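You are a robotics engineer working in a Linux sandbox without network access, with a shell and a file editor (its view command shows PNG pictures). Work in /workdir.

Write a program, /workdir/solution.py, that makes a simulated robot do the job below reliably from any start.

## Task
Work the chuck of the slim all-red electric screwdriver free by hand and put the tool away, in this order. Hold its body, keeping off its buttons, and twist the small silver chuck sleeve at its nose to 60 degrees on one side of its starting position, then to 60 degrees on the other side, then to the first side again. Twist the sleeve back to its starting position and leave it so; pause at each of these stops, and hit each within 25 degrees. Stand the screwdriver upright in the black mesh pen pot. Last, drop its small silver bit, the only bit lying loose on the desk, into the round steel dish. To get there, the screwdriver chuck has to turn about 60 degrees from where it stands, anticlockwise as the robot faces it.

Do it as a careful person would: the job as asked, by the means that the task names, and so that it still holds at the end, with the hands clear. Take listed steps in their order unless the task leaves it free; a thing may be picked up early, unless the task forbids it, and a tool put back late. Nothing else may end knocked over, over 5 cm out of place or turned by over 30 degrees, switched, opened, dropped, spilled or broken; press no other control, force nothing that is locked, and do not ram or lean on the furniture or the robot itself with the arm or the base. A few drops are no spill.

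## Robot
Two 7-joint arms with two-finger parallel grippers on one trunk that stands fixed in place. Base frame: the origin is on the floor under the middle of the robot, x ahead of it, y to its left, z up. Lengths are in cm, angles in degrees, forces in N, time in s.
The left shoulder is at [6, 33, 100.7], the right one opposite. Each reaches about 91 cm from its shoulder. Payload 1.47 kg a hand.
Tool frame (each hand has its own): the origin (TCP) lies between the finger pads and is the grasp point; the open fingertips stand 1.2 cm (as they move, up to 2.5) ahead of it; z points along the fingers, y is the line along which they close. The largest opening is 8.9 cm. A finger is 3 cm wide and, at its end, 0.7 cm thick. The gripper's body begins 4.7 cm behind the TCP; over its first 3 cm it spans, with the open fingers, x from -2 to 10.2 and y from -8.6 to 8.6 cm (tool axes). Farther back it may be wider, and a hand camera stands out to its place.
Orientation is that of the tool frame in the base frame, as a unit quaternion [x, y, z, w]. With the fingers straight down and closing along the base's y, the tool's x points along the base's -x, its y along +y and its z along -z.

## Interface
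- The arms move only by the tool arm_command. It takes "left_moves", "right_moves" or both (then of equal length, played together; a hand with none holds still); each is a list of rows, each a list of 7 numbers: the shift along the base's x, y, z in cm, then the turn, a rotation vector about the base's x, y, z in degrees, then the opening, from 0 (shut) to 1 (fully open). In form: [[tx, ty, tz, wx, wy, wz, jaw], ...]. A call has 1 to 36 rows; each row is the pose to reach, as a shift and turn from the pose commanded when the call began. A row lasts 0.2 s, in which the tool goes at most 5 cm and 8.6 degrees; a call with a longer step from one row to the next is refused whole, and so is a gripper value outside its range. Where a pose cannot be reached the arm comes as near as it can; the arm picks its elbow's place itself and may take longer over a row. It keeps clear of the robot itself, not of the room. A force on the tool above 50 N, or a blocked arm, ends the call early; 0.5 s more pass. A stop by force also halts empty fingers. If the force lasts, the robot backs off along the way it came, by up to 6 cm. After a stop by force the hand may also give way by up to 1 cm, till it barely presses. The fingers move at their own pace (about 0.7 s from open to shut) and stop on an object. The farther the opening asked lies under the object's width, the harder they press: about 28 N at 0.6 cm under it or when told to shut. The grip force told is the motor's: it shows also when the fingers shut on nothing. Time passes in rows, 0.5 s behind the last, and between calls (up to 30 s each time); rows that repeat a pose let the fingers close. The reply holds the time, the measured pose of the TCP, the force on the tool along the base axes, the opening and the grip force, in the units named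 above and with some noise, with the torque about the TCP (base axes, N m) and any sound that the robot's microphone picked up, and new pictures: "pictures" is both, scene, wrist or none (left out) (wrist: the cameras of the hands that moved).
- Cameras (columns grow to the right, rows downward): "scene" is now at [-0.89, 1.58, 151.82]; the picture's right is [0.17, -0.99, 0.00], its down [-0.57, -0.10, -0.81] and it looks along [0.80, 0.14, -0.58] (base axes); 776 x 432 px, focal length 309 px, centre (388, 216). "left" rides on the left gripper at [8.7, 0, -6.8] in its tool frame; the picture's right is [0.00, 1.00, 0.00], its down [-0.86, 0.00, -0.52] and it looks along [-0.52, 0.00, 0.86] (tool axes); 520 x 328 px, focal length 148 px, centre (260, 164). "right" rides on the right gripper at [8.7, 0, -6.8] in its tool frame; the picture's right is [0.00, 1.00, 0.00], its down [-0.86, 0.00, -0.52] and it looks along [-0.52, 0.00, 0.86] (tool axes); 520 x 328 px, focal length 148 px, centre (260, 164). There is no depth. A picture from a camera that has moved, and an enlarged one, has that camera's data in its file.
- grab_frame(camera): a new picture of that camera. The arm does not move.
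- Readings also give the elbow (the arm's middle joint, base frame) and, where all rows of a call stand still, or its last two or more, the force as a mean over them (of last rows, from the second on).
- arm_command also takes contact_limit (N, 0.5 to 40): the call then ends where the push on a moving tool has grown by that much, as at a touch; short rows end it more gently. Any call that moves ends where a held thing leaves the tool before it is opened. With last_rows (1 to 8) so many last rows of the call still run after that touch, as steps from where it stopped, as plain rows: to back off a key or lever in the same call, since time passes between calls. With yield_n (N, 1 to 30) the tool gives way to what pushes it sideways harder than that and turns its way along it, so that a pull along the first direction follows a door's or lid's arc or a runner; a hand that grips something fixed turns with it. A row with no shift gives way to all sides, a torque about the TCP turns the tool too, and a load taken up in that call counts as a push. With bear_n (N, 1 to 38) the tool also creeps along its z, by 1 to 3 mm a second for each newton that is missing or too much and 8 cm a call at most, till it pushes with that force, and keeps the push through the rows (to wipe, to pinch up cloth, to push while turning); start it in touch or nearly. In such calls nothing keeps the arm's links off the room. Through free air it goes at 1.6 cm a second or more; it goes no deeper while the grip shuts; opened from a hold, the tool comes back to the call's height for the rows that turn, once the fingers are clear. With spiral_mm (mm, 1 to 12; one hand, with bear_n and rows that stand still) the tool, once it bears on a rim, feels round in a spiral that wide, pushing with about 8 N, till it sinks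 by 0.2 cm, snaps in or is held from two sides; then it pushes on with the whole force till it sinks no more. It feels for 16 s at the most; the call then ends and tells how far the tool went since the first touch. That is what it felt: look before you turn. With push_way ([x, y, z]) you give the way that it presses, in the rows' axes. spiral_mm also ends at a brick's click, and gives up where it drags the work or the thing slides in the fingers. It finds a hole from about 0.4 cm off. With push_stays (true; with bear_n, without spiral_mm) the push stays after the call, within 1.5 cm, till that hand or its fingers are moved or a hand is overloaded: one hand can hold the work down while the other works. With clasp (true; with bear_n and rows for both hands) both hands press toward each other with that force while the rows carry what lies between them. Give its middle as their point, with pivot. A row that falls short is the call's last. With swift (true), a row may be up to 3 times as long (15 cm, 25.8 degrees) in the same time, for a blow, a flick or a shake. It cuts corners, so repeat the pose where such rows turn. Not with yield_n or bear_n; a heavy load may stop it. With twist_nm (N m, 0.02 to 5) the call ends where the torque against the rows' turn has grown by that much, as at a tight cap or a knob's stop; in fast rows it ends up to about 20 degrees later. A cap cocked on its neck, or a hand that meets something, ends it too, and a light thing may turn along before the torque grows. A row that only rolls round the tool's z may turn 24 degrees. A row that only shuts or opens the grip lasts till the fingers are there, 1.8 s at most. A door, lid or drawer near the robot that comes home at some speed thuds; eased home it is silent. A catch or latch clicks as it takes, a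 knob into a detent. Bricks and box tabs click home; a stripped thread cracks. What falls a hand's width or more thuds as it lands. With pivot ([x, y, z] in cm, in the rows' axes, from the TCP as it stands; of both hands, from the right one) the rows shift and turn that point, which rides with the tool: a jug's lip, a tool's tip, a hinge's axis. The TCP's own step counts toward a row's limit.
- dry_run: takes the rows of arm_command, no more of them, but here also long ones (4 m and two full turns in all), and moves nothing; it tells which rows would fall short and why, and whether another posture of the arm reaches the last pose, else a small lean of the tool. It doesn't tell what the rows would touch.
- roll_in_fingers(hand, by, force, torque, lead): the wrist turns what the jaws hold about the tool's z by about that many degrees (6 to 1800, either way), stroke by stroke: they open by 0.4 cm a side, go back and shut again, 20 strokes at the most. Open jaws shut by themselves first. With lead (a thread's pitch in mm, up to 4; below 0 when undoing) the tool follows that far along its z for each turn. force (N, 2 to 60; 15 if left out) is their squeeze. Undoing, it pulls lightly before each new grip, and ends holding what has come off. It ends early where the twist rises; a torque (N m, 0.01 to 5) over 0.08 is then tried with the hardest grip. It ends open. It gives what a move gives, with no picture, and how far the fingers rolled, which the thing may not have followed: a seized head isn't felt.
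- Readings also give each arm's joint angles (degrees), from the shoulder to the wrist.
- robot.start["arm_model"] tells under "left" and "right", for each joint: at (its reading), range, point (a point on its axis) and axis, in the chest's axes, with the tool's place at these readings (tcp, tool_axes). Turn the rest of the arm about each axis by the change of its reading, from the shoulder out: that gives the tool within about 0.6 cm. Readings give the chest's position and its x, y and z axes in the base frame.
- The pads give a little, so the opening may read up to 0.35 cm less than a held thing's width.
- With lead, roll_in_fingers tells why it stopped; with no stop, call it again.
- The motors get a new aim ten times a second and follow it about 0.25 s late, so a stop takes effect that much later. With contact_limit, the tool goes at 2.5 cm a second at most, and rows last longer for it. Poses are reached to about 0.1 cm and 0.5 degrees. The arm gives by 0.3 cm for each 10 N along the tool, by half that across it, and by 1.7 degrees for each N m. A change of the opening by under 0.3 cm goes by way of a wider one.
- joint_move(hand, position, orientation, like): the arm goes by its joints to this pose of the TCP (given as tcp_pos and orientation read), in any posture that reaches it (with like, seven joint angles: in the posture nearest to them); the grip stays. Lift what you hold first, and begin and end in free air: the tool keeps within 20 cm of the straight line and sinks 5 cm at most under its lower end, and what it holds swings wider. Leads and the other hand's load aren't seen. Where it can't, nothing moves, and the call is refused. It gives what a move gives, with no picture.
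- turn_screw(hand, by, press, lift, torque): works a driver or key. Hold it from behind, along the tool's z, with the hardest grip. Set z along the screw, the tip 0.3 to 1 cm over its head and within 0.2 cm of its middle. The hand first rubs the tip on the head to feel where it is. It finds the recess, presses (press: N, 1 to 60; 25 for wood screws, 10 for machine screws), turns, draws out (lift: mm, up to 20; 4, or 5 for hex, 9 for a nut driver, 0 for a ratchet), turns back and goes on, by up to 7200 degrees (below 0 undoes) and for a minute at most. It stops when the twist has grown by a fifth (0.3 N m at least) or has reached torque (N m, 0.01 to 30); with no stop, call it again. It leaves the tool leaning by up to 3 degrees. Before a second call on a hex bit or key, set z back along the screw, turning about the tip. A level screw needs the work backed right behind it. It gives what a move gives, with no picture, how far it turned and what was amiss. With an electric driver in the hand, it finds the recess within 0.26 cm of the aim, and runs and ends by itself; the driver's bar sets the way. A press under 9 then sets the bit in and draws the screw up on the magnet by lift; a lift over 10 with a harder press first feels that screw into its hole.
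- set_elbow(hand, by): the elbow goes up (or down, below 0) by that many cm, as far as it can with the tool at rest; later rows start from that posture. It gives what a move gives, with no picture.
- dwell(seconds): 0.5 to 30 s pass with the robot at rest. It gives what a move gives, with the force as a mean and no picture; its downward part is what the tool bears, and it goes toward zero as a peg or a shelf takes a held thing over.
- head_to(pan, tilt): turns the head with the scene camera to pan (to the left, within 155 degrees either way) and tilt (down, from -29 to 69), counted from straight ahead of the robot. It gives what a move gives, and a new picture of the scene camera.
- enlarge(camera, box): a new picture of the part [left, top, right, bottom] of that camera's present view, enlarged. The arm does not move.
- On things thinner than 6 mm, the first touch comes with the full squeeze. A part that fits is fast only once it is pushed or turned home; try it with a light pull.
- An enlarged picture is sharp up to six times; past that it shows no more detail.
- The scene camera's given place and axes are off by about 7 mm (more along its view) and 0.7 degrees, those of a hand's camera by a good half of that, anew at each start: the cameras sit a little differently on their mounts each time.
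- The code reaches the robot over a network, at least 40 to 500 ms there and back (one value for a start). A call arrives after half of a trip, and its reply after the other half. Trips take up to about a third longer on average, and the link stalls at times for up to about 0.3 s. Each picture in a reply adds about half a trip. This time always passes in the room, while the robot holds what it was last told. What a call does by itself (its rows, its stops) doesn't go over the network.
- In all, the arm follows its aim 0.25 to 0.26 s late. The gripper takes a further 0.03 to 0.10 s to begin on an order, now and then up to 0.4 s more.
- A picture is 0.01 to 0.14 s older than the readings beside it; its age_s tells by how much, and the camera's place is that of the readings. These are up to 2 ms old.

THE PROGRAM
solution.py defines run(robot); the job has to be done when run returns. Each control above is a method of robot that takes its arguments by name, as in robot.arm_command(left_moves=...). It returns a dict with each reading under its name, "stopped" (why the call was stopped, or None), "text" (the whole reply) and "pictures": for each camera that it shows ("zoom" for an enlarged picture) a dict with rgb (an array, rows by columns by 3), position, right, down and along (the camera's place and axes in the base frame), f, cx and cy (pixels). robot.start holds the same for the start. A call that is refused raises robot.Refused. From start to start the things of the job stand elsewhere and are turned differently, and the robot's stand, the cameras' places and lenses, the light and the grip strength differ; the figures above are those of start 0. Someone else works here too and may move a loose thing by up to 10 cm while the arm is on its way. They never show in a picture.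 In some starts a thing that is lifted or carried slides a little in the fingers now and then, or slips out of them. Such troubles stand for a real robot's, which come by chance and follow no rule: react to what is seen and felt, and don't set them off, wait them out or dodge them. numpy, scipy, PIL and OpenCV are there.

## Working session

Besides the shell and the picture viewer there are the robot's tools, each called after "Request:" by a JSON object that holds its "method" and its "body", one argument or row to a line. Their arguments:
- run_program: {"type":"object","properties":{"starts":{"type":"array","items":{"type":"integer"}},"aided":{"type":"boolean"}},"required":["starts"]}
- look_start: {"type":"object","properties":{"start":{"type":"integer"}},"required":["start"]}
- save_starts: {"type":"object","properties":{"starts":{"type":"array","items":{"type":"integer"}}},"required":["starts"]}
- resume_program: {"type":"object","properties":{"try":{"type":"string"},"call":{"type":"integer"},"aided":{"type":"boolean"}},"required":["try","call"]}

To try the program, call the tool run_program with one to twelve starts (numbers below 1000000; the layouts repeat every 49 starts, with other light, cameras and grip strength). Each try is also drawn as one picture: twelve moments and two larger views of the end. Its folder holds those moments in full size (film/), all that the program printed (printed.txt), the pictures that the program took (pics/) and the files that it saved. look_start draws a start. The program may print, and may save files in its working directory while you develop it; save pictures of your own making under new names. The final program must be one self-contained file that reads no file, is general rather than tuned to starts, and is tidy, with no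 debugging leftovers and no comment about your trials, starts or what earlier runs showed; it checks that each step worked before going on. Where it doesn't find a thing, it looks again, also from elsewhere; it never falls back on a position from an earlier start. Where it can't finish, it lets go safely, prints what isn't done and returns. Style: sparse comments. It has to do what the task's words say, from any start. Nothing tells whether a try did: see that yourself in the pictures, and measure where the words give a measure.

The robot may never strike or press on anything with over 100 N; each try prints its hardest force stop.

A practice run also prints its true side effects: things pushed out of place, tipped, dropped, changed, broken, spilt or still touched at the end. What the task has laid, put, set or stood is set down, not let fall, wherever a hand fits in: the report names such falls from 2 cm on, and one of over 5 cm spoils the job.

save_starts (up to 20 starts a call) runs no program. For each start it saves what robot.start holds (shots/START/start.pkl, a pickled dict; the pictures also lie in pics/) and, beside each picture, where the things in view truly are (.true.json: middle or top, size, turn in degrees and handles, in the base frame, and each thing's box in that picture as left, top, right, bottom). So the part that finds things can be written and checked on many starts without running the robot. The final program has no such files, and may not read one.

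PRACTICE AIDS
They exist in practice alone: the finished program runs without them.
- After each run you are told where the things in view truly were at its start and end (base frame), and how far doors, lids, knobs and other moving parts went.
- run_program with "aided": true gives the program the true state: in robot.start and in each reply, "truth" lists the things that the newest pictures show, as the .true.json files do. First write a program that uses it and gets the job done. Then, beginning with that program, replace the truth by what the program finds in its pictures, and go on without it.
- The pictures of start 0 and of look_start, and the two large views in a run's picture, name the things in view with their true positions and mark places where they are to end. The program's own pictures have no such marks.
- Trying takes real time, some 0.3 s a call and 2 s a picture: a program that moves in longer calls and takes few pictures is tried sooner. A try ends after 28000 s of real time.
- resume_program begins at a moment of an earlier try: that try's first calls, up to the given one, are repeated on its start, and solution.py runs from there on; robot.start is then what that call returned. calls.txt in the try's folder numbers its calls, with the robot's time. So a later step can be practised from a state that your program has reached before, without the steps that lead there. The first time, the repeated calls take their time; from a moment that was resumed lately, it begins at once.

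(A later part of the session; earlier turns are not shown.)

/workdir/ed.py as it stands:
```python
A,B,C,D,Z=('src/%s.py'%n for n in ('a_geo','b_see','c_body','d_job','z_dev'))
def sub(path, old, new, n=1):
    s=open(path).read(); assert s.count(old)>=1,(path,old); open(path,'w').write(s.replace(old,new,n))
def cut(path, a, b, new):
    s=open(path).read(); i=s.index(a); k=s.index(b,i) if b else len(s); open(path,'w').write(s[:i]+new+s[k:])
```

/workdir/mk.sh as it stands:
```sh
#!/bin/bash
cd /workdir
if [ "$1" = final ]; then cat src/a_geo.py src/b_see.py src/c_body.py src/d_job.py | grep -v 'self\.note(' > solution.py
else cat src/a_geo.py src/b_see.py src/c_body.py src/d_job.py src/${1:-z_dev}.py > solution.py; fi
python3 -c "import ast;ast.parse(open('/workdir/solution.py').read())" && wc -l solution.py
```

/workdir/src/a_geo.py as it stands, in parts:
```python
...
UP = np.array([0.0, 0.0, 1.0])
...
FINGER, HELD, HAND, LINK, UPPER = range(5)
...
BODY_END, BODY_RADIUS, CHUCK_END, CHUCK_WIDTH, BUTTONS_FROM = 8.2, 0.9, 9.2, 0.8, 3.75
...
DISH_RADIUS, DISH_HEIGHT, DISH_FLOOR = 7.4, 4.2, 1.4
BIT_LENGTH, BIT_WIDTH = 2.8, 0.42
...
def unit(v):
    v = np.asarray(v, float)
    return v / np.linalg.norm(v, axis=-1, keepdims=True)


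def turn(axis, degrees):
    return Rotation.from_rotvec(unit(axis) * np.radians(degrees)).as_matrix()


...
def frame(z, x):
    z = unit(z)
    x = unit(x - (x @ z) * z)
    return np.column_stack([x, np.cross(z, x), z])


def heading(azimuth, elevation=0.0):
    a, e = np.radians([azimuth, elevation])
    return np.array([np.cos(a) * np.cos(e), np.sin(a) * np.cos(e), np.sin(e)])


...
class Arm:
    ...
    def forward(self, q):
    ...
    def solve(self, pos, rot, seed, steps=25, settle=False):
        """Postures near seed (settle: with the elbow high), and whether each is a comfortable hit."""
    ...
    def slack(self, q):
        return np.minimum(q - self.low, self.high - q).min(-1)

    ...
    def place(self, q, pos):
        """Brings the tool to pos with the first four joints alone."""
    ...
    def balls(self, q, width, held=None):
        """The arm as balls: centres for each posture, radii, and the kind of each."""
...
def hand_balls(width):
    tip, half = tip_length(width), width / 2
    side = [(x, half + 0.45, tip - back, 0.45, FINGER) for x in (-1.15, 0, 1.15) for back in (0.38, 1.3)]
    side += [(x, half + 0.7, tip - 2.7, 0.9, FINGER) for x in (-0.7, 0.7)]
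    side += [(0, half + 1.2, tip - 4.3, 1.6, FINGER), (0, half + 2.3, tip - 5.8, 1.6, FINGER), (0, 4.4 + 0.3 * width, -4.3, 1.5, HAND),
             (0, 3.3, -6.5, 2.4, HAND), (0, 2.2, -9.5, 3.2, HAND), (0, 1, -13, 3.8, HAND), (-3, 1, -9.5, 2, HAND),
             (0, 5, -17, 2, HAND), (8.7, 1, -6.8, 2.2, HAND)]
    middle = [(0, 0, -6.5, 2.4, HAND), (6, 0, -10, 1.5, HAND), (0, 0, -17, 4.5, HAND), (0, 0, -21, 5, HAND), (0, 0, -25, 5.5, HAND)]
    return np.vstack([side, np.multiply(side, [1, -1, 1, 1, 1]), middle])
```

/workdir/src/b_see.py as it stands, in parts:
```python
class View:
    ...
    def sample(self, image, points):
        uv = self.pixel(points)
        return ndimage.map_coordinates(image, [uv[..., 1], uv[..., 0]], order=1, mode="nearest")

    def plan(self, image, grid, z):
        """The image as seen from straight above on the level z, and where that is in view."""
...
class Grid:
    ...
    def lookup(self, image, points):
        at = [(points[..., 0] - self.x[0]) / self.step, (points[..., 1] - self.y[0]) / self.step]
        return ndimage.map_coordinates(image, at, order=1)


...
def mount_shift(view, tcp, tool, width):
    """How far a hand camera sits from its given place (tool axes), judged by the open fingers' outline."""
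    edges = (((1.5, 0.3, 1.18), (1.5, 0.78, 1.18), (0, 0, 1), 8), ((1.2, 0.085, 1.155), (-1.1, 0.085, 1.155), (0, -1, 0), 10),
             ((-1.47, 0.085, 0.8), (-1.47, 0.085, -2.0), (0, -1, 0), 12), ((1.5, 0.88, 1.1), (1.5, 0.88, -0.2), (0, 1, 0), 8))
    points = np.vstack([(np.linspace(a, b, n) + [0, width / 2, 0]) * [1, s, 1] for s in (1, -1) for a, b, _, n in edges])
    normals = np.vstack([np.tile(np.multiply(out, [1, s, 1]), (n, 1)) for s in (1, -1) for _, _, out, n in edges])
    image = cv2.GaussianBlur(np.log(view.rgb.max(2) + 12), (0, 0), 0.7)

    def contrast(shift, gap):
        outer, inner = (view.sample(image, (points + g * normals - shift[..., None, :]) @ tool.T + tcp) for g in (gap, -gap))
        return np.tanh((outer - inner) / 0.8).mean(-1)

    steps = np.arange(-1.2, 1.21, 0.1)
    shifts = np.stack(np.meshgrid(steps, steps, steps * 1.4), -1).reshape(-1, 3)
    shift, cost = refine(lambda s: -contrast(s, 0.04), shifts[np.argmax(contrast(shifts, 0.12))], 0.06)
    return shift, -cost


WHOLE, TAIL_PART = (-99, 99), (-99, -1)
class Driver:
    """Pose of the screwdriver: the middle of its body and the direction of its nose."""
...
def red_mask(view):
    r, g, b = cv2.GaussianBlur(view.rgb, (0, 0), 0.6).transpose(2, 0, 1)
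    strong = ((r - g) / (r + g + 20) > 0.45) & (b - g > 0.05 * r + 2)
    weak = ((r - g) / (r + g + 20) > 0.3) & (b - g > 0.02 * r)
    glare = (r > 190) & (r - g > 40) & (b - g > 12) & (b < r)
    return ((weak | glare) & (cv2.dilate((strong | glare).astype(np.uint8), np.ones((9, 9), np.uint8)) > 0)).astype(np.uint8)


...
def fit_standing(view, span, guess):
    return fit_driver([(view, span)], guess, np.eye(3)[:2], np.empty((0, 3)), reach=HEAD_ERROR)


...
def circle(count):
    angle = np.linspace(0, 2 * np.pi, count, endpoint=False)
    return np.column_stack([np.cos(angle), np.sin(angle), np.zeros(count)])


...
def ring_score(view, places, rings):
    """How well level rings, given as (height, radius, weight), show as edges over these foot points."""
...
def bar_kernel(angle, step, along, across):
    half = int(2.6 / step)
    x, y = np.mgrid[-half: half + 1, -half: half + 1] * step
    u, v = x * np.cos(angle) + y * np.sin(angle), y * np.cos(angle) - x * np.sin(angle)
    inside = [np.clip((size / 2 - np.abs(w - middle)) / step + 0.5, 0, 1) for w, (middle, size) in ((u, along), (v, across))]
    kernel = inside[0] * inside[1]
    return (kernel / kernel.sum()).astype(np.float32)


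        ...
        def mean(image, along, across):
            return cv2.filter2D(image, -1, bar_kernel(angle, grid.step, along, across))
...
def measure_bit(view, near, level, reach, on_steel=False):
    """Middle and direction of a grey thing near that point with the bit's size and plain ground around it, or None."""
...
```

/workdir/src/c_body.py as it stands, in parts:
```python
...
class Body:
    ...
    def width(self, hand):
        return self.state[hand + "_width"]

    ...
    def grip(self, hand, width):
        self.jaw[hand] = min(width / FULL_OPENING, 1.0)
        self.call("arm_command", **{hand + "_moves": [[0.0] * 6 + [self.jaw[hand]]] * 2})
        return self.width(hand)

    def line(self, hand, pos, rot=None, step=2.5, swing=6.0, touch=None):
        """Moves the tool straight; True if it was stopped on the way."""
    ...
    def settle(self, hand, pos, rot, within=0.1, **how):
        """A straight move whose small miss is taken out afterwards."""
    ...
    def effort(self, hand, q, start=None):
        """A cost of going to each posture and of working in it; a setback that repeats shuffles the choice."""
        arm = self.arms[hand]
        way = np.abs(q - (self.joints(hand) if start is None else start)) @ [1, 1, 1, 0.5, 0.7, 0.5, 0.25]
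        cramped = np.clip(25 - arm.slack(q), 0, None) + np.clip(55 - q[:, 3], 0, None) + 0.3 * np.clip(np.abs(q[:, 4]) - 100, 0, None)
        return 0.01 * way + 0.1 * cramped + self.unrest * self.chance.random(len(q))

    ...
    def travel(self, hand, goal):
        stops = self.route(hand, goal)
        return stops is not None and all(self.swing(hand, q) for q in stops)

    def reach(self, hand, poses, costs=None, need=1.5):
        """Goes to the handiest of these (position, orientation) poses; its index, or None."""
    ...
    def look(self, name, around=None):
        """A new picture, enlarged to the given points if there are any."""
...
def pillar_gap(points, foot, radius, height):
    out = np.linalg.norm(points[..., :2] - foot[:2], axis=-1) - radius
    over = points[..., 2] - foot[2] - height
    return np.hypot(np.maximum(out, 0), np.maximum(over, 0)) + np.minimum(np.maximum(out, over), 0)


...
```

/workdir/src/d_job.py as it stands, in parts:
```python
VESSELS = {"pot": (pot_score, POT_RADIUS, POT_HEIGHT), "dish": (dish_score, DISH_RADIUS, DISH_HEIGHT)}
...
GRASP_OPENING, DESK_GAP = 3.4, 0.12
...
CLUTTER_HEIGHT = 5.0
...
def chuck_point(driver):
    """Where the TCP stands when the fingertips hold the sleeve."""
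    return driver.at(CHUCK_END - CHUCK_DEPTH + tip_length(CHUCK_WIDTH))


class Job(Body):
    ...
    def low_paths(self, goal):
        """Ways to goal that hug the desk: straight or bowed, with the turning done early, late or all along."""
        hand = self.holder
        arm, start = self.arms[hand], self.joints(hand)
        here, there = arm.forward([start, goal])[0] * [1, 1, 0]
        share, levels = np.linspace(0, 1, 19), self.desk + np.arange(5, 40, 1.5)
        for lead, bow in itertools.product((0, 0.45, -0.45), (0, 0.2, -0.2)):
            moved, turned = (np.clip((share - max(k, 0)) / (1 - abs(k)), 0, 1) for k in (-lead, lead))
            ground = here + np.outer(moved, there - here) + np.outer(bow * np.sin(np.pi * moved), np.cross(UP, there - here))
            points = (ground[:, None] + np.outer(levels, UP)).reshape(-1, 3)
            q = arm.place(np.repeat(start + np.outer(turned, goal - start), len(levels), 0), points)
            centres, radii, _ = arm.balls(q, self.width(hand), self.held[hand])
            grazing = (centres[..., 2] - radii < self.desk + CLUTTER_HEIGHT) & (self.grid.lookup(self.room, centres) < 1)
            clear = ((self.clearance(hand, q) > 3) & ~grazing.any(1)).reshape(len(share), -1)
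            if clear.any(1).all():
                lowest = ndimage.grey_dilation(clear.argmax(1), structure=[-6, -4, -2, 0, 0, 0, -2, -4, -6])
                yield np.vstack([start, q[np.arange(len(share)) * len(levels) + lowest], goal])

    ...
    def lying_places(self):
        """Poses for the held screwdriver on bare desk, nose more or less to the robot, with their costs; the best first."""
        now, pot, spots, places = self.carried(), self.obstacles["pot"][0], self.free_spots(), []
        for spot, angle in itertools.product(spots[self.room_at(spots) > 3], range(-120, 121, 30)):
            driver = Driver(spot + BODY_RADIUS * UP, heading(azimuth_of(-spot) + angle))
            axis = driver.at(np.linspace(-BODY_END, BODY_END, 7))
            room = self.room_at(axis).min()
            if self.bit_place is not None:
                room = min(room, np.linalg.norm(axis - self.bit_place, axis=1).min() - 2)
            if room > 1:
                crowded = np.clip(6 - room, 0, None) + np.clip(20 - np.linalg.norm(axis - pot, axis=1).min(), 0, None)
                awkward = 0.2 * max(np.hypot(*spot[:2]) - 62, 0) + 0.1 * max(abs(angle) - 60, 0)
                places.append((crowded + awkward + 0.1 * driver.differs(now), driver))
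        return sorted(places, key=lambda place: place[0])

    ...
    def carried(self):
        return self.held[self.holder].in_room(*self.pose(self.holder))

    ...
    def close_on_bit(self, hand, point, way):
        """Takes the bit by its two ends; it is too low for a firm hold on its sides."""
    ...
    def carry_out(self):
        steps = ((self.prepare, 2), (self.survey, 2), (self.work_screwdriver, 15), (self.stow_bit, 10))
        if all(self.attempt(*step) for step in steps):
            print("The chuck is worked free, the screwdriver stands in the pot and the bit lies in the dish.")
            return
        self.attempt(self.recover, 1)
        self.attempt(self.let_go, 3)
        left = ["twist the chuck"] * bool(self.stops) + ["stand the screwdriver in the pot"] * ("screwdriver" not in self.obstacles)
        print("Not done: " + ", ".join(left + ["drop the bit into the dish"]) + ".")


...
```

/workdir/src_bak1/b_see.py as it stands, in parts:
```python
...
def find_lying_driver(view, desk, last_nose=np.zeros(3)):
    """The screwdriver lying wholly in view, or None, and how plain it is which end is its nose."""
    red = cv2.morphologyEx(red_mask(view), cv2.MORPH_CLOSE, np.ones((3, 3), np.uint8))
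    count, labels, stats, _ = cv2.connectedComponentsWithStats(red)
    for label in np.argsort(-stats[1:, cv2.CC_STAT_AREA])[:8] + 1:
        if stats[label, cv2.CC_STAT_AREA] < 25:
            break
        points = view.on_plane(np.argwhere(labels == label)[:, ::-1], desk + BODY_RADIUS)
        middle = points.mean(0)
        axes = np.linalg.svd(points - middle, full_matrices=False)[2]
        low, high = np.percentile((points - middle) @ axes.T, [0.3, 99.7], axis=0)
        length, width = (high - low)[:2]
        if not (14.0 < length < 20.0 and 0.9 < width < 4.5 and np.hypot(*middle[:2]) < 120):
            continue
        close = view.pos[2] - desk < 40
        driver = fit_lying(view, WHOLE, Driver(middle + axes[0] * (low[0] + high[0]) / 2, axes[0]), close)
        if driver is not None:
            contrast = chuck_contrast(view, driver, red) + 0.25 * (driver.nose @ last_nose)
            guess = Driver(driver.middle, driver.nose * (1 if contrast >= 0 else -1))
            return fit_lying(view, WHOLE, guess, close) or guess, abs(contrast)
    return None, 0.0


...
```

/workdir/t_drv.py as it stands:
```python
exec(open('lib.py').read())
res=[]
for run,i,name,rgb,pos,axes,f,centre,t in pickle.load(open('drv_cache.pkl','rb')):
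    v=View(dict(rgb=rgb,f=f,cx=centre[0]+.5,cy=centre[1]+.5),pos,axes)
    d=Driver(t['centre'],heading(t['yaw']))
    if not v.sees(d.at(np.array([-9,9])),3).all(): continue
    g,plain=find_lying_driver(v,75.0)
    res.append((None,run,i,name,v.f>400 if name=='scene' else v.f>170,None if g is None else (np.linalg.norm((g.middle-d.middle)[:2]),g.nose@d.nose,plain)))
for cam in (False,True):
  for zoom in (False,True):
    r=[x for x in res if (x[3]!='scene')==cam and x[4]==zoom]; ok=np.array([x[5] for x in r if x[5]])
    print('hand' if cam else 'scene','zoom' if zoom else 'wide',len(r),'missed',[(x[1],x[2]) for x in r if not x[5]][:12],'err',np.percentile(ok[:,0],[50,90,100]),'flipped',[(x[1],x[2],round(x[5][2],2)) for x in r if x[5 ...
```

```bash
cd /workdir && cp -r src src_bak3 && cat > /tmp/e9.py <<'EOF'
exec(open('ed.py').read())
R={A:{
119:'''        spin = Rotation.from_matrix(rot[index] @ R.transpose(0, 2, 1)).as_rotvec(degrees=True)
        seeds[:, 6] = (spin * axes[:, 6]).sum(1)''',
131:'''            q[:, :4] += np.clip(np.degrees(step[..., 0]), -10, 10)
            q[:, :4] = np.clip(q[:, :4], self.low[:4] + 4, self.high[:4] - 4)''',
146:'''        centres, radii, kinds = zip(*links)
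        centres = np.concatenate([p[:, None] + local[:, :3] @ R.transpose(0, 2, 1), np.stack(centres, 1)], 1)''',
147:'''        return centres, np.append(local[:, 3], radii), np.append(local[:, 4], kinds)''',
159:'''    side += [(0, half + 1.2, tip - 4.3, 1.6, FINGER), (0, half + 2.3, tip - 5.8, 1.6, FINGER)]''',
160:'''    side += [(0, 4.4 + 0.3 * width, -4.3, 1.5, HAND), (0, 3.3, -6.5, 2.4, HAND), (0, 2.2, -9.5, 3.2, HAND),''',
161:'''             (0, 1, -13, 3.8, HAND), (-3, 1, -9.5, 2, HAND), (0, 5, -17, 2, HAND), (8.7, 1, -6.8, 2.2, HAND)]''',
162:'''    middle = [(0, 0, -6.5, 2.4, HAND), (6, 0, -10, 1.5, HAND),
              (0, 0, -17, 4.5, HAND), (0, 0, -21, 5, HAND), (0, 0, -25, 5.5, HAND)]''',
},B:{
71:'''    options = dict(initial_simplex=simplex, xatol=0.005, fatol=1e-4)
    found = optimize.minimize(cost, start, method="Nelder-Mead", options=options)''',
77:'''    edges = (((1.5, 0.3, 1.18), (1.5, 0.78, 1.18), (0, 0, 1), 8),
             ((1.2, 0.085, 1.155), (-1.1, 0.085, 1.155), (0, -1, 0), 10),''',
78:'''             ((-1.47, 0.085, 0.8), (-1.47, 0.085, -2.0), (0, -1, 0), 12),
             ((1.5, 0.88, 1.1), (1.5, 0.88, -0.2), (0, 1, 0), 8))''',
79:'''    points = np.vstack([np.linspace(a, b, count) for a, b, _, count in edges]) + [0, width / 2, 0]''',
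80:'''    normals = np.vstack([np.tile(out, (count, 1)) for _, _, out, count in edges])
    points, normals = (np.vstack([v, v * [1, -1, 1]]) for v in (points, normals))''',
84:'''        shifted = points - shift[..., None, :]
        outer, inner = (view.sample(image, (shifted + g * normals) @ tool.T + tcp) for g in (gap, -gap))''',
139:'''    near = cv2.dilate((strong | glare).astype(np.uint8), np.ones((9, 9), np.uint8)) > 0
    return ((weak | glare) & near).astype(np.uint8)''',
167:'''    slopes = np.gradient(cv2.GaussianBlur(red.astype(np.float32), (0, 0), 1.5))
    inward = np.column_stack([slope[rows, columns] for slope in slopes[::-1]])''',
172:'''    profile = ndimage.map_coordinates(redness, probes.T[::-1], order=1, mode="nearest")
    fall = np.clip(-np.gradient(profile, axis=0), 1e-6, None) ** 3''',
181:'''    The rows of shifts and swings are the ways in which its middle and its ends may be off, each as long as is likely.''',
189:'''        shift, swing = v[: len(shifts)], v[len(shifts): -len(sights)]
        return Driver(guess.middle + shift @ shifts, guess.nose + swing @ swings / BODY_END)''',
228:'''    red = cv2.morphologyEx(red_mask(view), cv2.MORPH_CLOSE, np.ones((3, 3), np.uint8))
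    _, labels, stats, _ = cv2.connectedComponentsWithStats(red)''',
244:'''            middle = tops[reaches.argmax()] - BODY_RADIUS * outward - BODY_END * UP
            driver = fit_standing(view, WHOLE, Driver(middle, UP))''',
312:'''    rings = ((DISH_HEIGHT - 0.05, DISH_RADIUS - 0.1, 0.65), (DISH_FLOOR, 6.2, 0.35))
    return ring_score(view, places, rings) - 0.5 * clutter''',
339:'''    inside = [np.clip((size / 2 - np.abs(w - middle)) / step + 0.5, 0, 1)
              for w, (middle, size) in ((u, along), (v, across))]''',
356:'''    other_tint = np.linalg.norm(tint - np.median(tint[around], 0), axis=2)
    plain = smooth & (other_tint < 0.14) & (brighter < 0.6) & (brighter > -0.7)''',
377:'''        shine = mean(np.minimum(bright, 0.7), (0, 2.6), (0, BIT_WIDTH))
        scores.append(0.5 * bar + 0.5 * shine - 1.5 * beyond - 2 * beside)''',
378:'''    well_seen = cv2.erode(seen.astype(np.uint8), np.ones((3, 3), np.uint8), iterations=int(2 / grid.step)) > 0
    best = np.max(scores, 0) * allowed * well_seen''',
},C:{
36:'''        rot = Rotation.from_quat(self.state[hand + "_orientation"]).as_matrix()
        return np.array(self.state[hand + "_tcp_pos"]), rot''',
89:'''        centres, radii, kinds = self.arms[hand].balls(q, width or self.width(hand), held or self.held[hand])''',
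93:'''            counted = moving & ~small if name in skip else moving
            gaps.append(pillar_gap(centres[:, counted], foot, radius, height) - radii[counted])''',
108:'''        cramped = lack(arm.slack(q), 25) + lack(q[:, 3], 55) + 0.3 * lack(-np.abs(q[:, 4]), -100)''',
134:'''            middle = []
            if pieces > 1:
                middle = arm.place(tops[0] + share * (tops[1] - tops[0]), raised[0] + share * (raised[1] - raised[0]))''',
148:'''        poses = [self.arms[hand].forward(q)[:2] for q in (path, straight)]
        tools = [pos[:, None] + 7 * rot.transpose(0, 2, 1) for pos, rot in poses]''',
180:'''        cost = self.effort(hand, q) + 0.3 * lack(room, 4) + (0 if costs is None else np.asarray(costs)[index])''',
189:'''        rot = frame(-UP, heading(-100 * side))
        poses = [(shoulder + [24, side * out, up], rot) for out, up in ((22, 7), (22, 14), (10, 14))]''',
205:'''        costs = [4 * (rot @ axes[2])[2] + 2 * rot[2, 2] for _, rot in poses]
        return self.reach(hand, poses, costs, need=2.5) is not None''',
},D:{
6:'''# Grips on the lying body: the end that the wrist tilts to (1: nose), that tilt, and how far that way the pads reach.''',
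20:'''    corner = driver.middle + grip.along * way - (BODY_RADIUS - DESK_GAP) * UP
    return corner - [*corners[0, :2], corners[:, 2].min()], rot''',
59:'''        for name in VESSELS.keys() & self.obstacles.keys():
            spots += [self.obstacles[name][0] + 16 * heading(a) for a in (-90, 0, 90)]''',
140:'''            places = after.middle, np.append(close.middle[:2], after.middle[2])
            seen, true = (unit(self.scene.axes @ (place - self.scene.pos)) for place in places)''',
175:'''            ground = here + np.outer(moved, there - here)
            ground += np.outer(bow * np.sin(np.pi * moved), np.cross(UP, there - here))''',
179:'''            over_clutter = self.grid.lookup(self.room, centres) < 1
            grazing = over_clutter & (centres[..., 2] - radii < self.desk + CLUTTER_HEIGHT)''',
209:'''        """Hands, grips and postures for the lying screwdriver, the best first; working grips also reach the pot."""''',
306:'''            return next((hand for _, hand, q in cheapest(plans)[:6] if self.travel(hand, q)), None)''',
333:'''            pos = driver.middle - rot @ held.middle - back * level(rot[:, 2])
            if self.settle(hand, pos, rot, step=0.5, touch=3):''',
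360:'''        """Poses for the held screwdriver on bare desk, nose roughly to the robot, with their costs; the best first."""''',
388:'''            cost = cost + self.effort(hand, postures) + (again[0][0] if again else 50)
            plans += zip(cost, postures, itertools.repeat(k))''',
435:'''        short = np.tile(chuck_point(driver) + 6 * driver.nose, (len(p), 1))
        back, good = self.arms[twister].solve(short, turns[index], p)''',
458:'''                 + 0.3 * lack(room, 12) + 0.2 * lack(gap, 12) + 0.15 * lack(-far, -64))''',
481:'''            rot = frame(-guess.nose, turn(guess.nose, roll) @ middle)
            self.line(twister, chuck_point(guess) + 3.5 * guess.nose, rot, swing=8)''',
641:'''        behind_dish = lack(np.linalg.norm((pos + 5 * rots[:, :, 0] - self.obstacles["dish"][0])[:, :2], axis=1), 10)''',
649:'''                cost = self.effort(hand, low) + 2 * lack(room, 1.5) + behind_dish[index] + (0 if to_dish else 20)''',
667:'''            as_planned = np.linalg.norm(bit[0] - before[0]) < 4 and abs(bit[1] @ before[1]) > 0.9
            if as_planned and self.close_on_bit(hand, *bit):''',
728:'''        view = self.look(hand, dish + DISH_RADIUS * circle(12))
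        return measure_bit(view, dish, dish[2], DISH_RADIUS - 1.8, on_steel=True) is not None''',
774:'''            lost = self.carried()
            self.last_seen, self.was_upright = np.append(lost.middle[:2], self.desk), lost.nose[2] > 0.6''',
794:'''            poses = [(spot + 9 * UP, frame(-UP, heading(a))) for spot in spots for a in range(0, 360, 90)]
            self.reach(self.bit_hand, poses)''',
823:'''        left = ["twist the chuck"] * bool(self.stops)
        left += ["stand the screwdriver in the pot"] * ("screwdriver" not in self.obstacles)''',
}}
for p,reps in R.items():
    L=open(p).read().split('\n')
    for n,t in reps.items():
        if len(L[n-1])<=120: print('short one:',p,n,L[n-1])
        L[n-1]=t
    open(p,'w').write('\n'.join(L))
sub(A,'''def turn(axis''','''def flat(v):
    """The level direction of a vector."""
    return unit(v * np.array([1, 1, 0]))


def lack(value, wanted):
    return np.clip(wanted - value, 0, None)


def excess(value, allowed):
    return np.clip(value - allowed, 0, None)


def cheapest(plans):
    """Plans in the order of their costs, which stand first in each."""
    return sorted(plans, key=lambda plan: plan[0])


def turn(axis''')
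import re
for p in (B,C,D):
    s=open(p).read()
    s=s.replace('level(rot[:, 2])','flat(rot[:, 2])').replace('lack(-np.abs(q[:, 4]), -100)','excess(np.abs(q[:, 4]), 100)').replace('lack(-far, -64)','excess(far, 64)')
    s=re.sub(r'sorted\((plans|places), key=lambda (plan|place): \2\[0\]\)',r'cheapest(\1)',s)
    s=re.sub(r'np\.clip\(([\d.]+) - (room), 0, None\)',r'lack(\2, \1)',s)
    s=re.sub(r'unit\((rot\[[\w, :]*\]|-dish) \* \[1, 1, 0\]\)',r'flat(\1)',s)
    s=re.sub(r'unit\(\(((?:[^()]|\([^()]*\))*)\) \* \[1, 1, 0\]\)',r'flat(\1)',s)
    open(p,'w').write(s)
EOF
python3 /tmp/e9.py; grep -n "np.clip(.*0, None)\|\[1, 1, 0\]" src/[a-d]_*.py | cut -c1-190; awk 'length>120 && !/self.note/ {print FILENAME":"FNR":"$0}' src/[a-d]_*.py; ./mk.sh; diff <(cat src_bak3/[a-d]_*.py) <(cat src/[a-d]_*.py) | grep '^>' | grep -E "flat\(|lack\(|cheapest" | cut -c1-150
```

```text
short one: src/a_geo.py 147         return centres, np.append(local[:, 3], [l[1] for l in links]), np.append(local[:, 4], [l[2] for l in links])
short one: src/a_geo.py 160              (0, 3.3, -6.5, 2.4, HAND), (0, 2.2, -9.5, 3.2, HAND), (0, 1, -13, 3.8, HAND), (-3, 1, -9.5, 2, HAND),
short one: src/a_geo.py 161              (0, 5, -17, 2, HAND), (8.7, 1, -6.8, 2.2, HAND)]
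short one: src/b_see.py 80     normals = np.vstack([np.tile(np.multiply(out, [1, s, 1]), (n, 1)) for s in (1, -1) for _, _, out, n in edges])
src/a_geo.py:35:    return unit(v * np.array([1, 1, 0]))
src/a_geo.py:39:    return np.clip(wanted - value, 0, None)
src/a_geo.py:43:    return np.clip(value - allowed, 0, None)
src/b_see.py:381:    bright = np.clip(relief, 0, None)
src/b_see.py:382:    marked = np.minimum(bright + 0.5 * np.clip(-relief, 0, None), 0.7)
src/b_see.py:428:            out = np.hypot(np.clip(np.abs(along - offset) - length / 2, 0, None), across)
src/c_body.py:98:            gaps.append(pillar_gap(centres[:, moving], arm.shoulder * [1, 1, 0], 8, arm.shoulder[2]) - radii[moving])
src/d_job.py:166:        harm = height + 3 * np.clip(0.75 * height + 3 - self.grid.lookup(self.room, middle), 0, None)
src/d_job.py:174:        here, there = arm.forward([start, goal])[0] * [1, 1, 0]
src/d_job.py:375:                crowded = lack(room, 6) + np.clip(20 - np.linalg.norm(axis - pot, axis=1).min(), 0, None)
1855 solution.py
> def flat(v):
> def lack(value, wanted):
> def cheapest(plans):
>         outward = flat(tops.mean(0) - view.pos)
>         cramped = lack(arm.slack(q), 25) + lack(q[:, 3], 55) + 0.3 * excess(np.abs(q[:, 4]), 100)
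>         cost = self.effort(hand, q) + 0.3 * lack(room, 4) + (0 if costs is None else np.asarray(costs)[index])
>         outward = flat(point - self.arms[hand].shoulder)
>         short = pos[index] + (POT_HEIGHT + 3) * UP - 3.5 * flat(rot[index, :, 2])
>             cost = self.effort(hand, q) + lack(room, 1.5)
>                 cost += 3 * lack(room, 2.5) + 0.02 * grip.tilt + 0.3 * abs(grip.along - 1.7) - grip.end
>         return cheapest(plans)
>                 back, good = arm.solve(pos[index] - 10 * flat(rot[index, :, 2]), rot[index], q)
>                 cost = self.effort(hand, q) + self.effort(hand, back, back) + 2 * lack(room, 3)
>             return next((hand for _, hand, q in cheapest(plans)[:6] if self.travel(hand, q)), None)
>             pos = driver.middle - rot @ held.middle - back * flat(rot[:, 2])
>                 crowded = lack(room, 6) + np.clip(20 - np.linalg.norm(axis - pot, axis=1).min(), 0, None)
>         return cheapest(places)
>         for _, posture, k in cheapest(plans):
>             cost = self.effort(twister, p) + self.effort(holder, q[i:i + 1]) + 0.6 * lack(room, 4)
>                  + 0.3 * lack(room, 12) + 0.2 * lack(gap, 12) + 0.15 * excess(far, 64))
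>             for cost, q, back in cheapest(plans)[:4]:
>             pos = pot + (POT_FLOOR + BODY_END) * UP + 1.2 * flat(rot[:, 2]) - rot @ held.middle
>         spots = np.vstack([dish, dish + 2.0 * flat(-dish)]) + (DISH_HEIGHT + 5.5) * UP
>         behind_dish = lack(np.linalg.norm((pos + 5 * rots[:, :, 0] - self.obstacles["dish"][0])[:, :2], axis=1), 10)
>                 cost = self.effort(hand, low) + 2 * lack(room, 1.5) + behind_dish[index] + (0 if to_dish else 20)
>         for _, hand, q in cheapest(plans):
>         shifts = np.outer(np.arange(0, 7, 0.5), flat(pos - dish[0]))
```

```bash
cd /workdir && cat > /tmp/e10.py <<'EOF'
exec(open('ed.py').read())
sub(D,'np.clip(0.75 * height + 3 - self.grid.lookup(self.room, middle), 0, None)','lack(self.grid.lookup(self.room, middle), 0.75 * height + 3)')
sub(D,'np.clip(20 - np.linalg.norm(axis - pot, axis=1).min(), 0, None)','lack(np.linalg.norm(axis - pot, axis=1).min(), 20)')
sub(D,'0.2 * max(np.hypot(*spot[:2]) - 62, 0) + 0.1 * max(abs(angle) - 60, 0)','0.2 * excess(np.hypot(*spot[:2]), 62) + 0.1 * excess(abs(angle), 60)')
sub(B,'np.clip(np.abs(along - offset) - length / 2, 0, None)','excess(np.abs(along - offset), length / 2)')
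EOF
python3 /tmp/e10.py; ./mk.sh final; timeout 500 python3 t_drv.py 2>&1 | tail -3
```

```text
1719 solution.py
scene zoom 110 missed [] err [1.27 2.41 3.02] flipped [] weak 0
hand wide 67 missed [] err [0.1  0.18 0.38] flipped [] weak 0
hand zoom 71 missed [] err [0.08 0.17 0.2 ] flipped [] weak 0
```

Request:
{"method": "run_program", "body": {
  "starts": [100,101,102,103,104,105,106,107,108,109]
}}

```text
start 100: the program ran to its end; ended at 191 s after 150 calls; force stops 0; side effects: none; picture: runs/034_start100/film.png
truly, at the start (base frame, cm): red electric screwdriver middle [60.1, -4.2, 75.9], turned 170.0 degrees; pen pot top [62.1, -27.5, 75.4], turned -93.0 degrees; dish top [53.4, 36.1, 76.4], turned -74.0 degrees; steel parts dish middle [53.4, 36.1, 77.1], turned -74.0 degrees; pen pot middle [62.1, -27.5, 79.9], turned -93.0 degrees
truly, at the end (base frame, cm): red electric screwdriver middle [62.9, -27.5, 83.6], turned -93.0 degrees; pen pot top [62.1, -27.5, 75.4], turned -93.0 degrees; fitted cross bit middle [53.2, 36.6, 76.6], turned -61.0 degrees; dish top [53.4, 36.1, 76.4], turned -74.0 degrees; steel parts dish middle [53.4, 36.1, 77.1], turned -74.0 degrees
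truly, parts that move: screwdriver chuck turns from 0 (shut) to 360 (open) degrees: 0 at the start, -59.6 to 60.8 on the way, 0.3 at the end; screwdriver tighten button slides from 0 (shut) to 1 (open) mm: -0 at the start, -0 to -0 on the way, -0 at the end; screwdriver loosen button slides from 0 (shut) to 1 (open) mm: -0 at the start, -0 to -0 on the way, -0 at the end; mouse menu button slides from 0 (shut) to 1 (open) mm: -0 at the start, -0 to -0 on the way, -0 at the end; mouse main button slides from 0 (shut) to 1 (open) mm: -0 at the start, -0 to -0 on the way, -0 at the end; keyboard space key slides from 0 (shut) to 3 (open) mm: -0 at the start, -0 to -0 on the way, -0 at the end; keyboard second shift key slides from 0 (shut) to 3 (open) mm: -0 at the start, -0 to -0 on the way, -0 at the end; mouse wheel turns from 0 (shut) to 360 (open) degrees: 0 at the start, 0 to 0 on the way, 0 at the end
The chuck is worked free, the screwdriver stands in the pot and the bit lies in the dish.

start 101: the program ran to its end; ended at 303 s after 180 calls; force stops 0; side effects: none; picture: runs/034_start101/film.png
truly, at the start (base frame, cm): red electric screwdriver middle [54.1, -3.9, 75.9], turned -101.0 degrees; pen pot top [73.3, -12.3, 75.4], turned 7.0 degrees; dish top [66.4, 31.5, 76.4], turned -41.0 degrees; steel parts dish middle [66.4, 31.5, 77.1], turned -41.0 degrees
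truly, at the end (base frame, cm): red electric screwdriver middle [73.3, -11.2, 83.6], turned 85.0 degrees; pen pot top [73.3, -12.3, 75.4], turned 7.0 degrees; fitted cross bit middle [66.4, 31.5, 76.6], turned -59.0 degrees; dish top [66.4, 31.5, 76.4], turned -41.0 degrees
truly, parts that move: screwdriver chuck turns from 0 (shut) to 360 (open) degrees: 0 at the start, -59.7 to 60.4 on the way, 0.2 at the end; screwdriver tighten button slides from 0 (shut) to 1 (open) mm: -0 at the start, -0 to -0 on the way, -0 at the end; screwdriver loosen button slides from 0 (shut) to 1 (open) mm: -0 at the start, -0 to -0 on the way, -0 at the end; keyboard enter key slides from 0 (shut) to 3 (open) mm: -0 at the start, -0 to -0 on the way, -0 at the end; keyboard right arrow key slides from 0 (shut) to 3 (open) mm: -0 at the start, -0 to -0 on the way, -0 at the end; keyboard down arrow key slides from 0 (shut) to 3 (open) mm: -0 at the start, -0 to -0 on the way, -0 at the end; mouse menu button slides from 0 (shut) to 1 (open) mm: -0 at the start, -0 to -0 on the way, -0 at the end; keyboard page down key slides from 0 (shut) to 3 (open) mm: -0 at the start, -0 to -0 on the way, -0 at the end
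The chuck is worked free, the screwdriver stands in the pot and the bit lies in the dish.

start 102: the program ran to its end; ended at 208 s after 152 calls; force stops 0; side effects: none; picture: runs/034_start102/film.png
truly, at the start (base frame, cm): red electric screwdriver middle [52.7, 5.7, 75.9], turned 120.0 degrees; pen pot top [59.9, -29.0, 75.4], turned -80.0 degrees; dish top [58.1, 45.6, 76.4], turned 0.0 degrees; pen pot middle [59.9, -29.0, 79.9], turned -80.0 degrees; steel parts dish middle [58.1, 45.6, 77.1], turned 0.0 degrees
truly, at the end (base frame, cm): red electric screwdriver middle [60.2, -29.8, 83.6], turned -129.0 degrees; fitted cross bit middle [58.3, 45.3, 76.6], turned -61.0 degrees; dish top [58.1, 45.6, 76.4], turned 0.0 degrees; steel parts dish middle [58.1, 45.6, 77.1], turned 0.0 degrees
truly, parts that move: screwdriver chuck turns from 0 (shut) to 360 (open) degrees: 0 at the start, -60 to 60.3 on the way, 0.4 at the end; keyboard second shift key slides from 0 (shut) to 3 (open) mm: -0 at the start, -0 to -0 on the way, -0 at the end; keyboard enter key slides from 0 (shut) to 3 (open) mm: -0 at the start, -0 to -0 on the way, -0 at the end; keyboard space key slides from 0 (shut) to 3 (open) mm: -0 at the start, -0 to -0 on the way, -0 at the end; keyboard backspace key slides from 0 (shut) to 3 (open) mm: -0 at the start, -0 to -0 on the way, -0 at the end; keyboard right arrow key slides from 0 (shut) to 3 (open) mm: -0 at the start, -0 to -0 on the way, -0 at the end; keyboard down arrow key slides from 0 (shut) to 3 (open) mm: -0 at the start, -0 to -0 on the way, -0 at the end; keyboard left arrow key slides from 0 (shut) to 3 (open) mm: -0 at the start, -0 to -0 on the way, -0 at the end
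The chuck is worked free, the screwdriver stands in the pot and the bit lies in the dish.

start 103: the program ran to its end; ended at 231 s after 147 calls; force stops 0; side effects: none; picture: runs/034_start103/film.png
truly, at the start (base frame, cm): red electric screwdriver middle [68.6, 5.0, 75.9], turned -175.0 degrees; pen pot top [66.9, -33.2, 75.4], turned 173.0 degrees; dish top [59.4, 30.5, 76.4], turned 125.0 degrees; steel parts dish middle [59.4, 30.5, 77.1], turned 125.0 degrees; pen pot middle [66.9, -33.2, 79.9], turned 173.0 degrees
truly, at the end (base frame, cm): red electric screwdriver middle [67.2, -34.0, 83.6], turned -154.0 degrees; pen pot top [66.9, -33.2, 75.4], turned 172.0 degrees; fitted cross bit middle [59.3, 30.5, 76.6], turned -59.0 degrees; dish top [59.4, 30.5, 76.4], turned 125.0 degrees
truly, parts that move: screwdriver loosen button slides from 0 (shut) to 1 (open) mm: -0 at the start, -0 to -0 on the way, -0 at the end; screwdriver chuck turns from 0 (shut) to 360 (open) degrees: 0 at the start, -60 to 59.9 on the way, -0.1 at the end; screwdriver tighten button slides from 0 (shut) to 1 (open) mm: -0 at the start, -0 to -0 on the way, -0 at the end; keyboard second shift key slides from 0 (shut) to 3 (open) mm: -0 at the start, -0 to -0 on the way, -0 at the end; keyboard enter key slides from 0 (shut) to 3 (open) mm: -0 at the start, -0 to -0 on the way, -0 at the end; keyboard backslash key slides from 0 (shut) to 3 (open) mm: -0 at the start, -0 to -0 on the way, -0 at the end; keyboard backspace key slides from 0 (shut) to 3 (open) mm: -0 at the start, -0 to -0 on the way, -0 at the end; keyboard space key slides from 0 (shut) to 3 (open) mm: -0 at the start, -0 to -0 on the way, -0 at the end
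The chuck is worked free, the screwdriver stands in the pot and the bit lies in the dish.

start 104: the program ran to its end; ended at 283 s after 178 calls; force stops 0; side effects: none; picture: runs/034_start104/film.png
truly, at the start (base frame, cm): red electric screwdriver middle [59.5, 7.6, 75.9], turned -146.0 degrees; pen pot top [70.3, -17.0, 75.4], turned -11.0 degrees; dish top [67.7, 25.5, 76.4], turned -27.0 degrees; steel parts dish middle [67.7, 25.5, 77.1], turned -27.0 degrees; pen pot middle [70.3, -17.0, 79.9], turned -11.0 degrees; drive adapter cable middle [80.7, 38.3, 75.5]; keyboard space key middle [86.5, 34.3, 77.1], slid to -0.0 (shut 0.0, open 0.3); keyboard alt key middle [86.6, 41.4, 77.1], slid to -0.0 (shut 0.0, open 0.3); keyboard sys key middle [86.6, 43.8, 77.1], slid to -0.0 (shut 0.0, open 0.3); keyboard control key middle [86.6, 46.2, 77.1], slid to -0.0 (shut 0.0, open 0.3); keyboard second shift key middle [88.3, 22.3, 77.2], slid to -0.0 (shut 0.0, open 0.3); keyboard shift key middle [88.5, 45.2, 77.2], slid to -0.0 (shut 0.0, open 0.3); keyboard middle [91.3, 32.1, 76.6], turned -91.0 degrees; keyboard caps key middle [90.4, 45.7, 77.4], slid to -0.0 (shut 0.0, open 0.3); keyboard enter key middle [90.2, 20.9, 77.4], slid to -0.0 (shut 0.0, open 0.3)
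truly, at the end (base frame, cm): red electric screwdriver middle [70.7, -17.2, 83.6], turned -25.0 degrees; pen pot top [70.3, -17.0, 75.4], turned -11.0 degrees; fitted cross bit middle [67.7, 25.5, 76.6], turned -91.0 degrees; dish top [67.7, 25.5, 76.4], turned -27.0 degrees
truly, parts that move: keyboard space key slides from 0 (shut) to 3 (open) mm: -0 at the start, -0 to -0 on the way, -0 at the end; keyboard alt key slides from 0 (shut) to 3 (open) mm: -0 at the start, -0 to -0 on the way, -0 at the end; keyboard sys key slides from 0 (shut) to 3 (open) mm: -0 at the start, -0 to -0 on the way, -0 at the end; keyboard control key slides from 0 (shut) to 3 (open) mm: -0 at the start, -0 to -0 on the way, -0 at the end; keyboard second shift key slides from 0 (shut) to 3 (open) mm: -0 at the start, -0 to -0 on the way, -0 at the end; keyboard shift key slides from 0 (shut) to 3 (open) mm: -0 at the start, -0 to -0 on the way, -0 at the end; keyboard caps key slides from 0 (shut) to 3 (open) mm: -0 at the start, -0 to -0 on the way, -0 at the end; keyboard enter key slides from 0 (shut) to 3 (open) mm: -0 at the start, -0 to -0 on the way, -0 at the end
Setback: the bit slipped out.
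The chuck is worked free, the screwdriver stands in the pot and the bit lies in the dish.

start 105: the program ran to its end; ended at 183 s after 149 calls; force stops 0; side effects: none; picture: runs/034_start105/film.png
truly, at the start (base frame, cm): red electric screwdriver middle [59.9, 2.4, 75.9], turned -118.0 degrees; pen pot top [53.2, -23.4, 75.4], turned 106.0 degrees; dish top [58.6, 46.9, 76.4], turned -15.0 degrees; pen pot middle [53.2, -23.4, 79.9], turned 106.0 degrees; steel parts dish middle [58.6, 46.9, 77.1], turned -15.0 degrees; marker pen middle [72.5, -26.0, 75.9], turned -84.0 degrees; black adapter plug middle [74.5, -10.6, 75.4], turned -160.0 degrees; drive adapter cable middle [70.7, 38.3, 75.5]
truly, at the end (base frame, cm): red electric screwdriver middle [52.8, -22.8, 83.6], turned 61.0 degrees; pen pot top [53.2, -23.4, 75.4], turned 106.0 degrees; fitted cross bit middle [59.1, 47.0, 76.6], turned -61.0 degrees; dish top [58.6, 46.9, 76.4], turned -15.0 degrees; steel parts dish middle [58.6, 46.9, 77.1], turned -15.0 degrees
truly, parts that move: keyboard down arrow key slides from 0 (shut) to 3 (open) mm: -0 at the start, -0 to -0 on the way, -0 at the end; keyboard right arrow key slides from 0 (shut) to 3 (open) mm: -0 at the start, -0 to -0 on the way, -0 at the end; keyboard left arrow key slides from 0 (shut) to 3 (open) mm: -0 at the start, -0 to -0 on the way, -0 at the end; keyboard second control key slides from 0 (shut) to 3 (open) mm: -0 at the start, -0 to -0 on the way, -0 at the end; keyboard fn key slides from 0 (shut) to 3 (open) mm: -0 at the start, -0 to -0 on the way, -0 at the end; keyboard second alt key slides from 0 (shut) to 3 (open) mm: -0 at the start, -0 to -0 on the way, -0 at the end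; screwdriver chuck turns from 0 (shut) to 360 (open) degrees: 0 at the start, -59.8 to 59.7 on the way, 0.1 at the end; keyboard space key slides from 0 (shut) to 3 (open) mm: -0 at the start, -0 to -0 on the way, -0 at the end
The chuck is worked free, the screwdriver stands in the pot and the bit lies in the dish.

start 106: the program ran to its end; ended at 361 s after 225 calls; force stops 0; side effects: none; picture: runs/034_start106/film.png
truly, at the start (base frame, cm): red electric screwdriver middle [57.7, 5.9, 75.9], turned -128.0 degrees; pen pot top [61.1, -13.0, 75.4], turned -45.0 degrees; dish top [57.0, 36.4, 76.4], turned -30.0 degrees; pen pot middle [61.1, -13.0, 79.9], turned -45.0 degrees; steel parts dish middle [57.0, 36.4, 77.1], turned -30.0 degrees; drive adapter cable middle [75.7, 38.3, 75.5]; keyboard space key middle [81.5, 34.3, 77.1], slid to -0.0 (shut 0.0, open 0.3); keyboard second alt key middle [81.5, 27.4, 77.1], slid to -0.0 (shut 0.0, open 0.3); keyboard fn key middle [81.5, 25.5, 77.1], slid to -0.0 (shut 0.0, open 0.3); black adapter plug middle [79.5, -10.6, 75.4], turned -160.0 degrees; keyboard second control key middle [81.4, 23.6, 77.1], slid to -0.0 (shut 0.0, open 0.3); keyboard left arrow key middle [81.4, 21.7, 77.1], slid to -0.0 (shut 0.0, open 0.3); keyboard alt key middle [81.6, 41.4, 77.1], slid to -0.0 (shut 0.0, open 0.3)
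truly, at the end (base frame, cm): red electric screwdriver middle [61.5, -12.4, 83.6], turned -112.0 degrees; pen pot top [61.1, -13.0, 75.4], turned -45.0 degrees; fitted cross bit middle [57.4, 36.6, 76.6], turned -60.0 degrees; dish top [57.0, 36.4, 76.4], turned -30.0 degrees
truly, parts that move: keyboard space key slides from 0 (shut) to 3 (open) mm: -0 at the start, -0 to -0 on the way, -0 at the end; keyboard second alt key slides from 0 (shut) to 3 (open) mm: -0 at the start, -0 to -0 on the way, -0 at the end; keyboard fn key slides from 0 (shut) to 3 (open) mm: -0 at the start, -0 to -0 on the way, -0 at the end; keyboard second control key slides from 0 (shut) to 3 (open) mm: -0 at the start, -0 to -0 on the way, -0 at the end; keyboard left arrow key slides from 0 (shut) to 3 (open) mm: -0 at the start, -0 to -0 on the way, -0 at the end; keyboard alt key slides from 0 (shut) to 3 (open) mm: -0 at the start, -0 to -0 on the way, -0 at the end; screwdriver chuck turns from 0 (shut) to 360 (open) degrees: 0 at the start, -59.9 to 60 on the way, 0.2 at the end; screwdriver loosen button slides from 0 (shut) to 1 (open) mm: -0 at the start, -0 to -0 on the way, -0 at the end
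Setback: the left arm was stopped (left hand): the held thing left the tool; the commanded pose is now the measured one.
Setback: the bit slipped out.
The chuck is worked free, the screwdriver stands in the pot and the bit lies in the dish.

start 107: the program ran to its end; ended at 260 s after 190 calls; force stops 0; side effects: none; picture: runs/034_start107/film.png
truly, at the start (base frame, cm): red electric screwdriver middle [63.6, -8.0, 75.9], turned 180.0 degrees; pen pot top [59.3, -18.6, 75.4], turned -139.0 degrees; dish top [55.4, 35.6, 76.4], turned -106.0 degrees; pen pot middle [59.3, -18.6, 79.9], turned -139.0 degrees; steel parts dish middle [55.4, 35.6, 77.1], turned -106.0 degrees; marker pen middle [77.5, -26.0, 75.9], turned -84.0 degrees
truly, at the end (base frame, cm): red electric screwdriver middle [59.5, -18.6, 83.6], turned -140.0 degrees; pen pot top [59.0, -18.6, 75.4], turned -138.0 degrees; fitted cross bit middle [55.2, 35.4, 76.6], turned -62.0 degrees; dish top [55.4, 35.6, 76.4], turned -106.0 degrees; steel parts dish middle [55.4, 35.6, 77.1], turned -106.0 degrees
truly, parts that move: screwdriver chuck turns from 0 (shut) to 360 (open) degrees: 0 at the start, -59.4 to 60.4 on the way, 0.9 at the end; screwdriver tighten button slides from 0 (shut) to 1 (open) mm: -0 at the start, -0 to -0 on the way, -0 at the end; screwdriver loosen button slides from 0 (shut) to 1 (open) mm: -0 at the start, -0 to -0 on the way, -0 at the end; keyboard page up key slides from 0 (shut) to 3 (open) mm: -0 at the start, -0 to -0 on the way, -0 at the end; keyboard second shift key slides from 0 (shut) to 3 (open) mm: -0 at the start, -0 to -0 on the way, -0 at the end; keyboard enter key slides from 0 (shut) to 3 (open) mm: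 -0 at the start, -0 to -0 on the way, -0 at the end; keyboard right arrow key slides from 0 (shut) to 3 (open) mm: -0 at the start, -0 to -0 on the way, -0 at the end; keyboard page down key slides from 0 (shut) to 3 (open) mm: -0 at the start, -0 to -0 on the way, -0 at the end
The chuck is worked free, the screwdriver stands in the pot and the bit lies in the dish.

start 108: the program ran to its end; ended at 237 s after 175 calls; force stops 0; side effects: none; picture: runs/034_start108/film.png
truly, at the start (base frame, cm): red electric screwdriver middle [58.1, 1.6, 75.9], turned -145.0 degrees; pen pot top [52.9, -33.9, 75.4], turned 162.0 degrees; dish top [55.6, 40.7, 76.4], turned -140.0 degrees; pen pot middle [52.9, -33.9, 79.9], turned 162.0 degrees; steel parts dish middle [55.6, 40.7, 77.1], turned -140.0 degrees; drive adapter cable middle [75.7, 33.3, 75.5]
truly, at the end (base frame, cm): red electric screwdriver middle [52.9, -34.8, 83.6], turned 20.0 degrees; pen pot top [52.9, -33.9, 75.4], turned 162.0 degrees; fitted cross bit middle [56.0, 40.6, 76.6], turned -62.0 degrees; dish top [55.6, 40.7, 76.4], turned -140.0 degrees; pen pot middle [52.9, -33.9, 79.9], turned 162.0 degrees; steel parts dish middle [55.6, 40.7, 77.1], turned -140.0 degrees
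truly, parts that move: screwdriver chuck turns from 0 (shut) to 360 (open) degrees: 0 at the start, -60 to 59.6 on the way, -0 at the end; screwdriver loosen button slides from 0 (shut) to 1 (open) mm: -0 at the start, -0 to -0 on the way, -0 at the end; screwdriver tighten button slides from 0 (shut) to 1 (open) mm: -0 at the start, -0 to -0 on the way, -0 at the end; keyboard space key slides from 0 (shut) to 3 (open) mm: -0 at the start, -0 to -0 on the way, -0 at the end; keyboard sys key slides from 0 (shut) to 3 (open) mm: -0 at the start, -0 to -0 on the way, -0 at the end; keyboard second shift key slides from 0 (shut) to 3 (open) mm: -0 at the start, -0 to -0 on the way, -0 at the end; keyboard enter key slides from 0 (shut) to 3 (open) mm: -0 at the start, -0 to -0 on the way, -0 at the end; keyboard backspace key slides from 0 (shut) to 3 (open) mm: -0 at the start, -0 to -0 on the way, -0 at the end
Setback: the screwdriver slipped out.
The chuck is worked free, the screwdriver stands in the pot and the bit lies in the dish.

start 109: the program ran to its end; ended at 190 s after 159 calls; force stops 0; side effects: none; picture: runs/034_start109/film.png
truly, at the start (base frame, cm): red electric screwdriver middle [63.5, 2.2, 75.9], turned -122.0 degrees; pen pot top [61.8, -14.8, 75.4], turned 166.0 degrees; dish top [56.5, 43.4, 76.4], turned -17.0 degrees; pen pot middle [61.8, -14.8, 79.9], turned 166.0 degrees
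truly, at the end (base frame, cm): red electric screwdriver middle [62.1, -13.9, 83.6], turned 27.0 degrees; pen pot top [61.8, -14.8, 75.4], turned 166.0 degrees; fitted cross bit middle [56.0, 43.5, 76.6], turned -61.0 degrees; dish top [56.5, 43.4, 76.4], turned -17.0 degrees; steel parts dish middle [56.5, 43.4, 77.1], turned -17.0 degrees
truly, parts that move: screwdriver chuck turns from 0 (shut) to 360 (open) degrees: 0 at the start, -59.9 to 60.1 on the way, 0.1 at the end; screwdriver tighten button slides from 0 (shut) to 1 (open) mm: -0 at the start, -0 to -0 on the way, -0 at the end; screwdriver loosen button slides from 0 (shut) to 1 (open) mm: -0 at the start, -0 to -0 on the way, -0 at the end; keyboard fn key slides from 0 (shut) to 3 (open) mm: -0 at the start, -0 to -0 on the way, -0 at the end; keyboard space key slides from 0 (shut) to 3 (open) mm: -0 at the start, -0 to -0 on the way, -0 at the end; keyboard second control key slides from 0 (shut) to 3 (open) mm: -0 at the start, -0 to -0 on the way, -0 at the end; keyboard left arrow key slides from 0 (shut) to 3 (open) mm: -0 at the start, -0 to -0 on the way, -0 at the end; keyboard down arrow key slides from 0 (shut) to 3 (open) mm: -0 at the start, -0 to -0 on the way, -0 at the end
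The chuck is worked free, the screwdriver stands in the pot and the bit lies in the dish.
```

```bash
cd /workdir && cp solution.py final_v1.py && cp -r src src_v1
```

```text
(no output)
```

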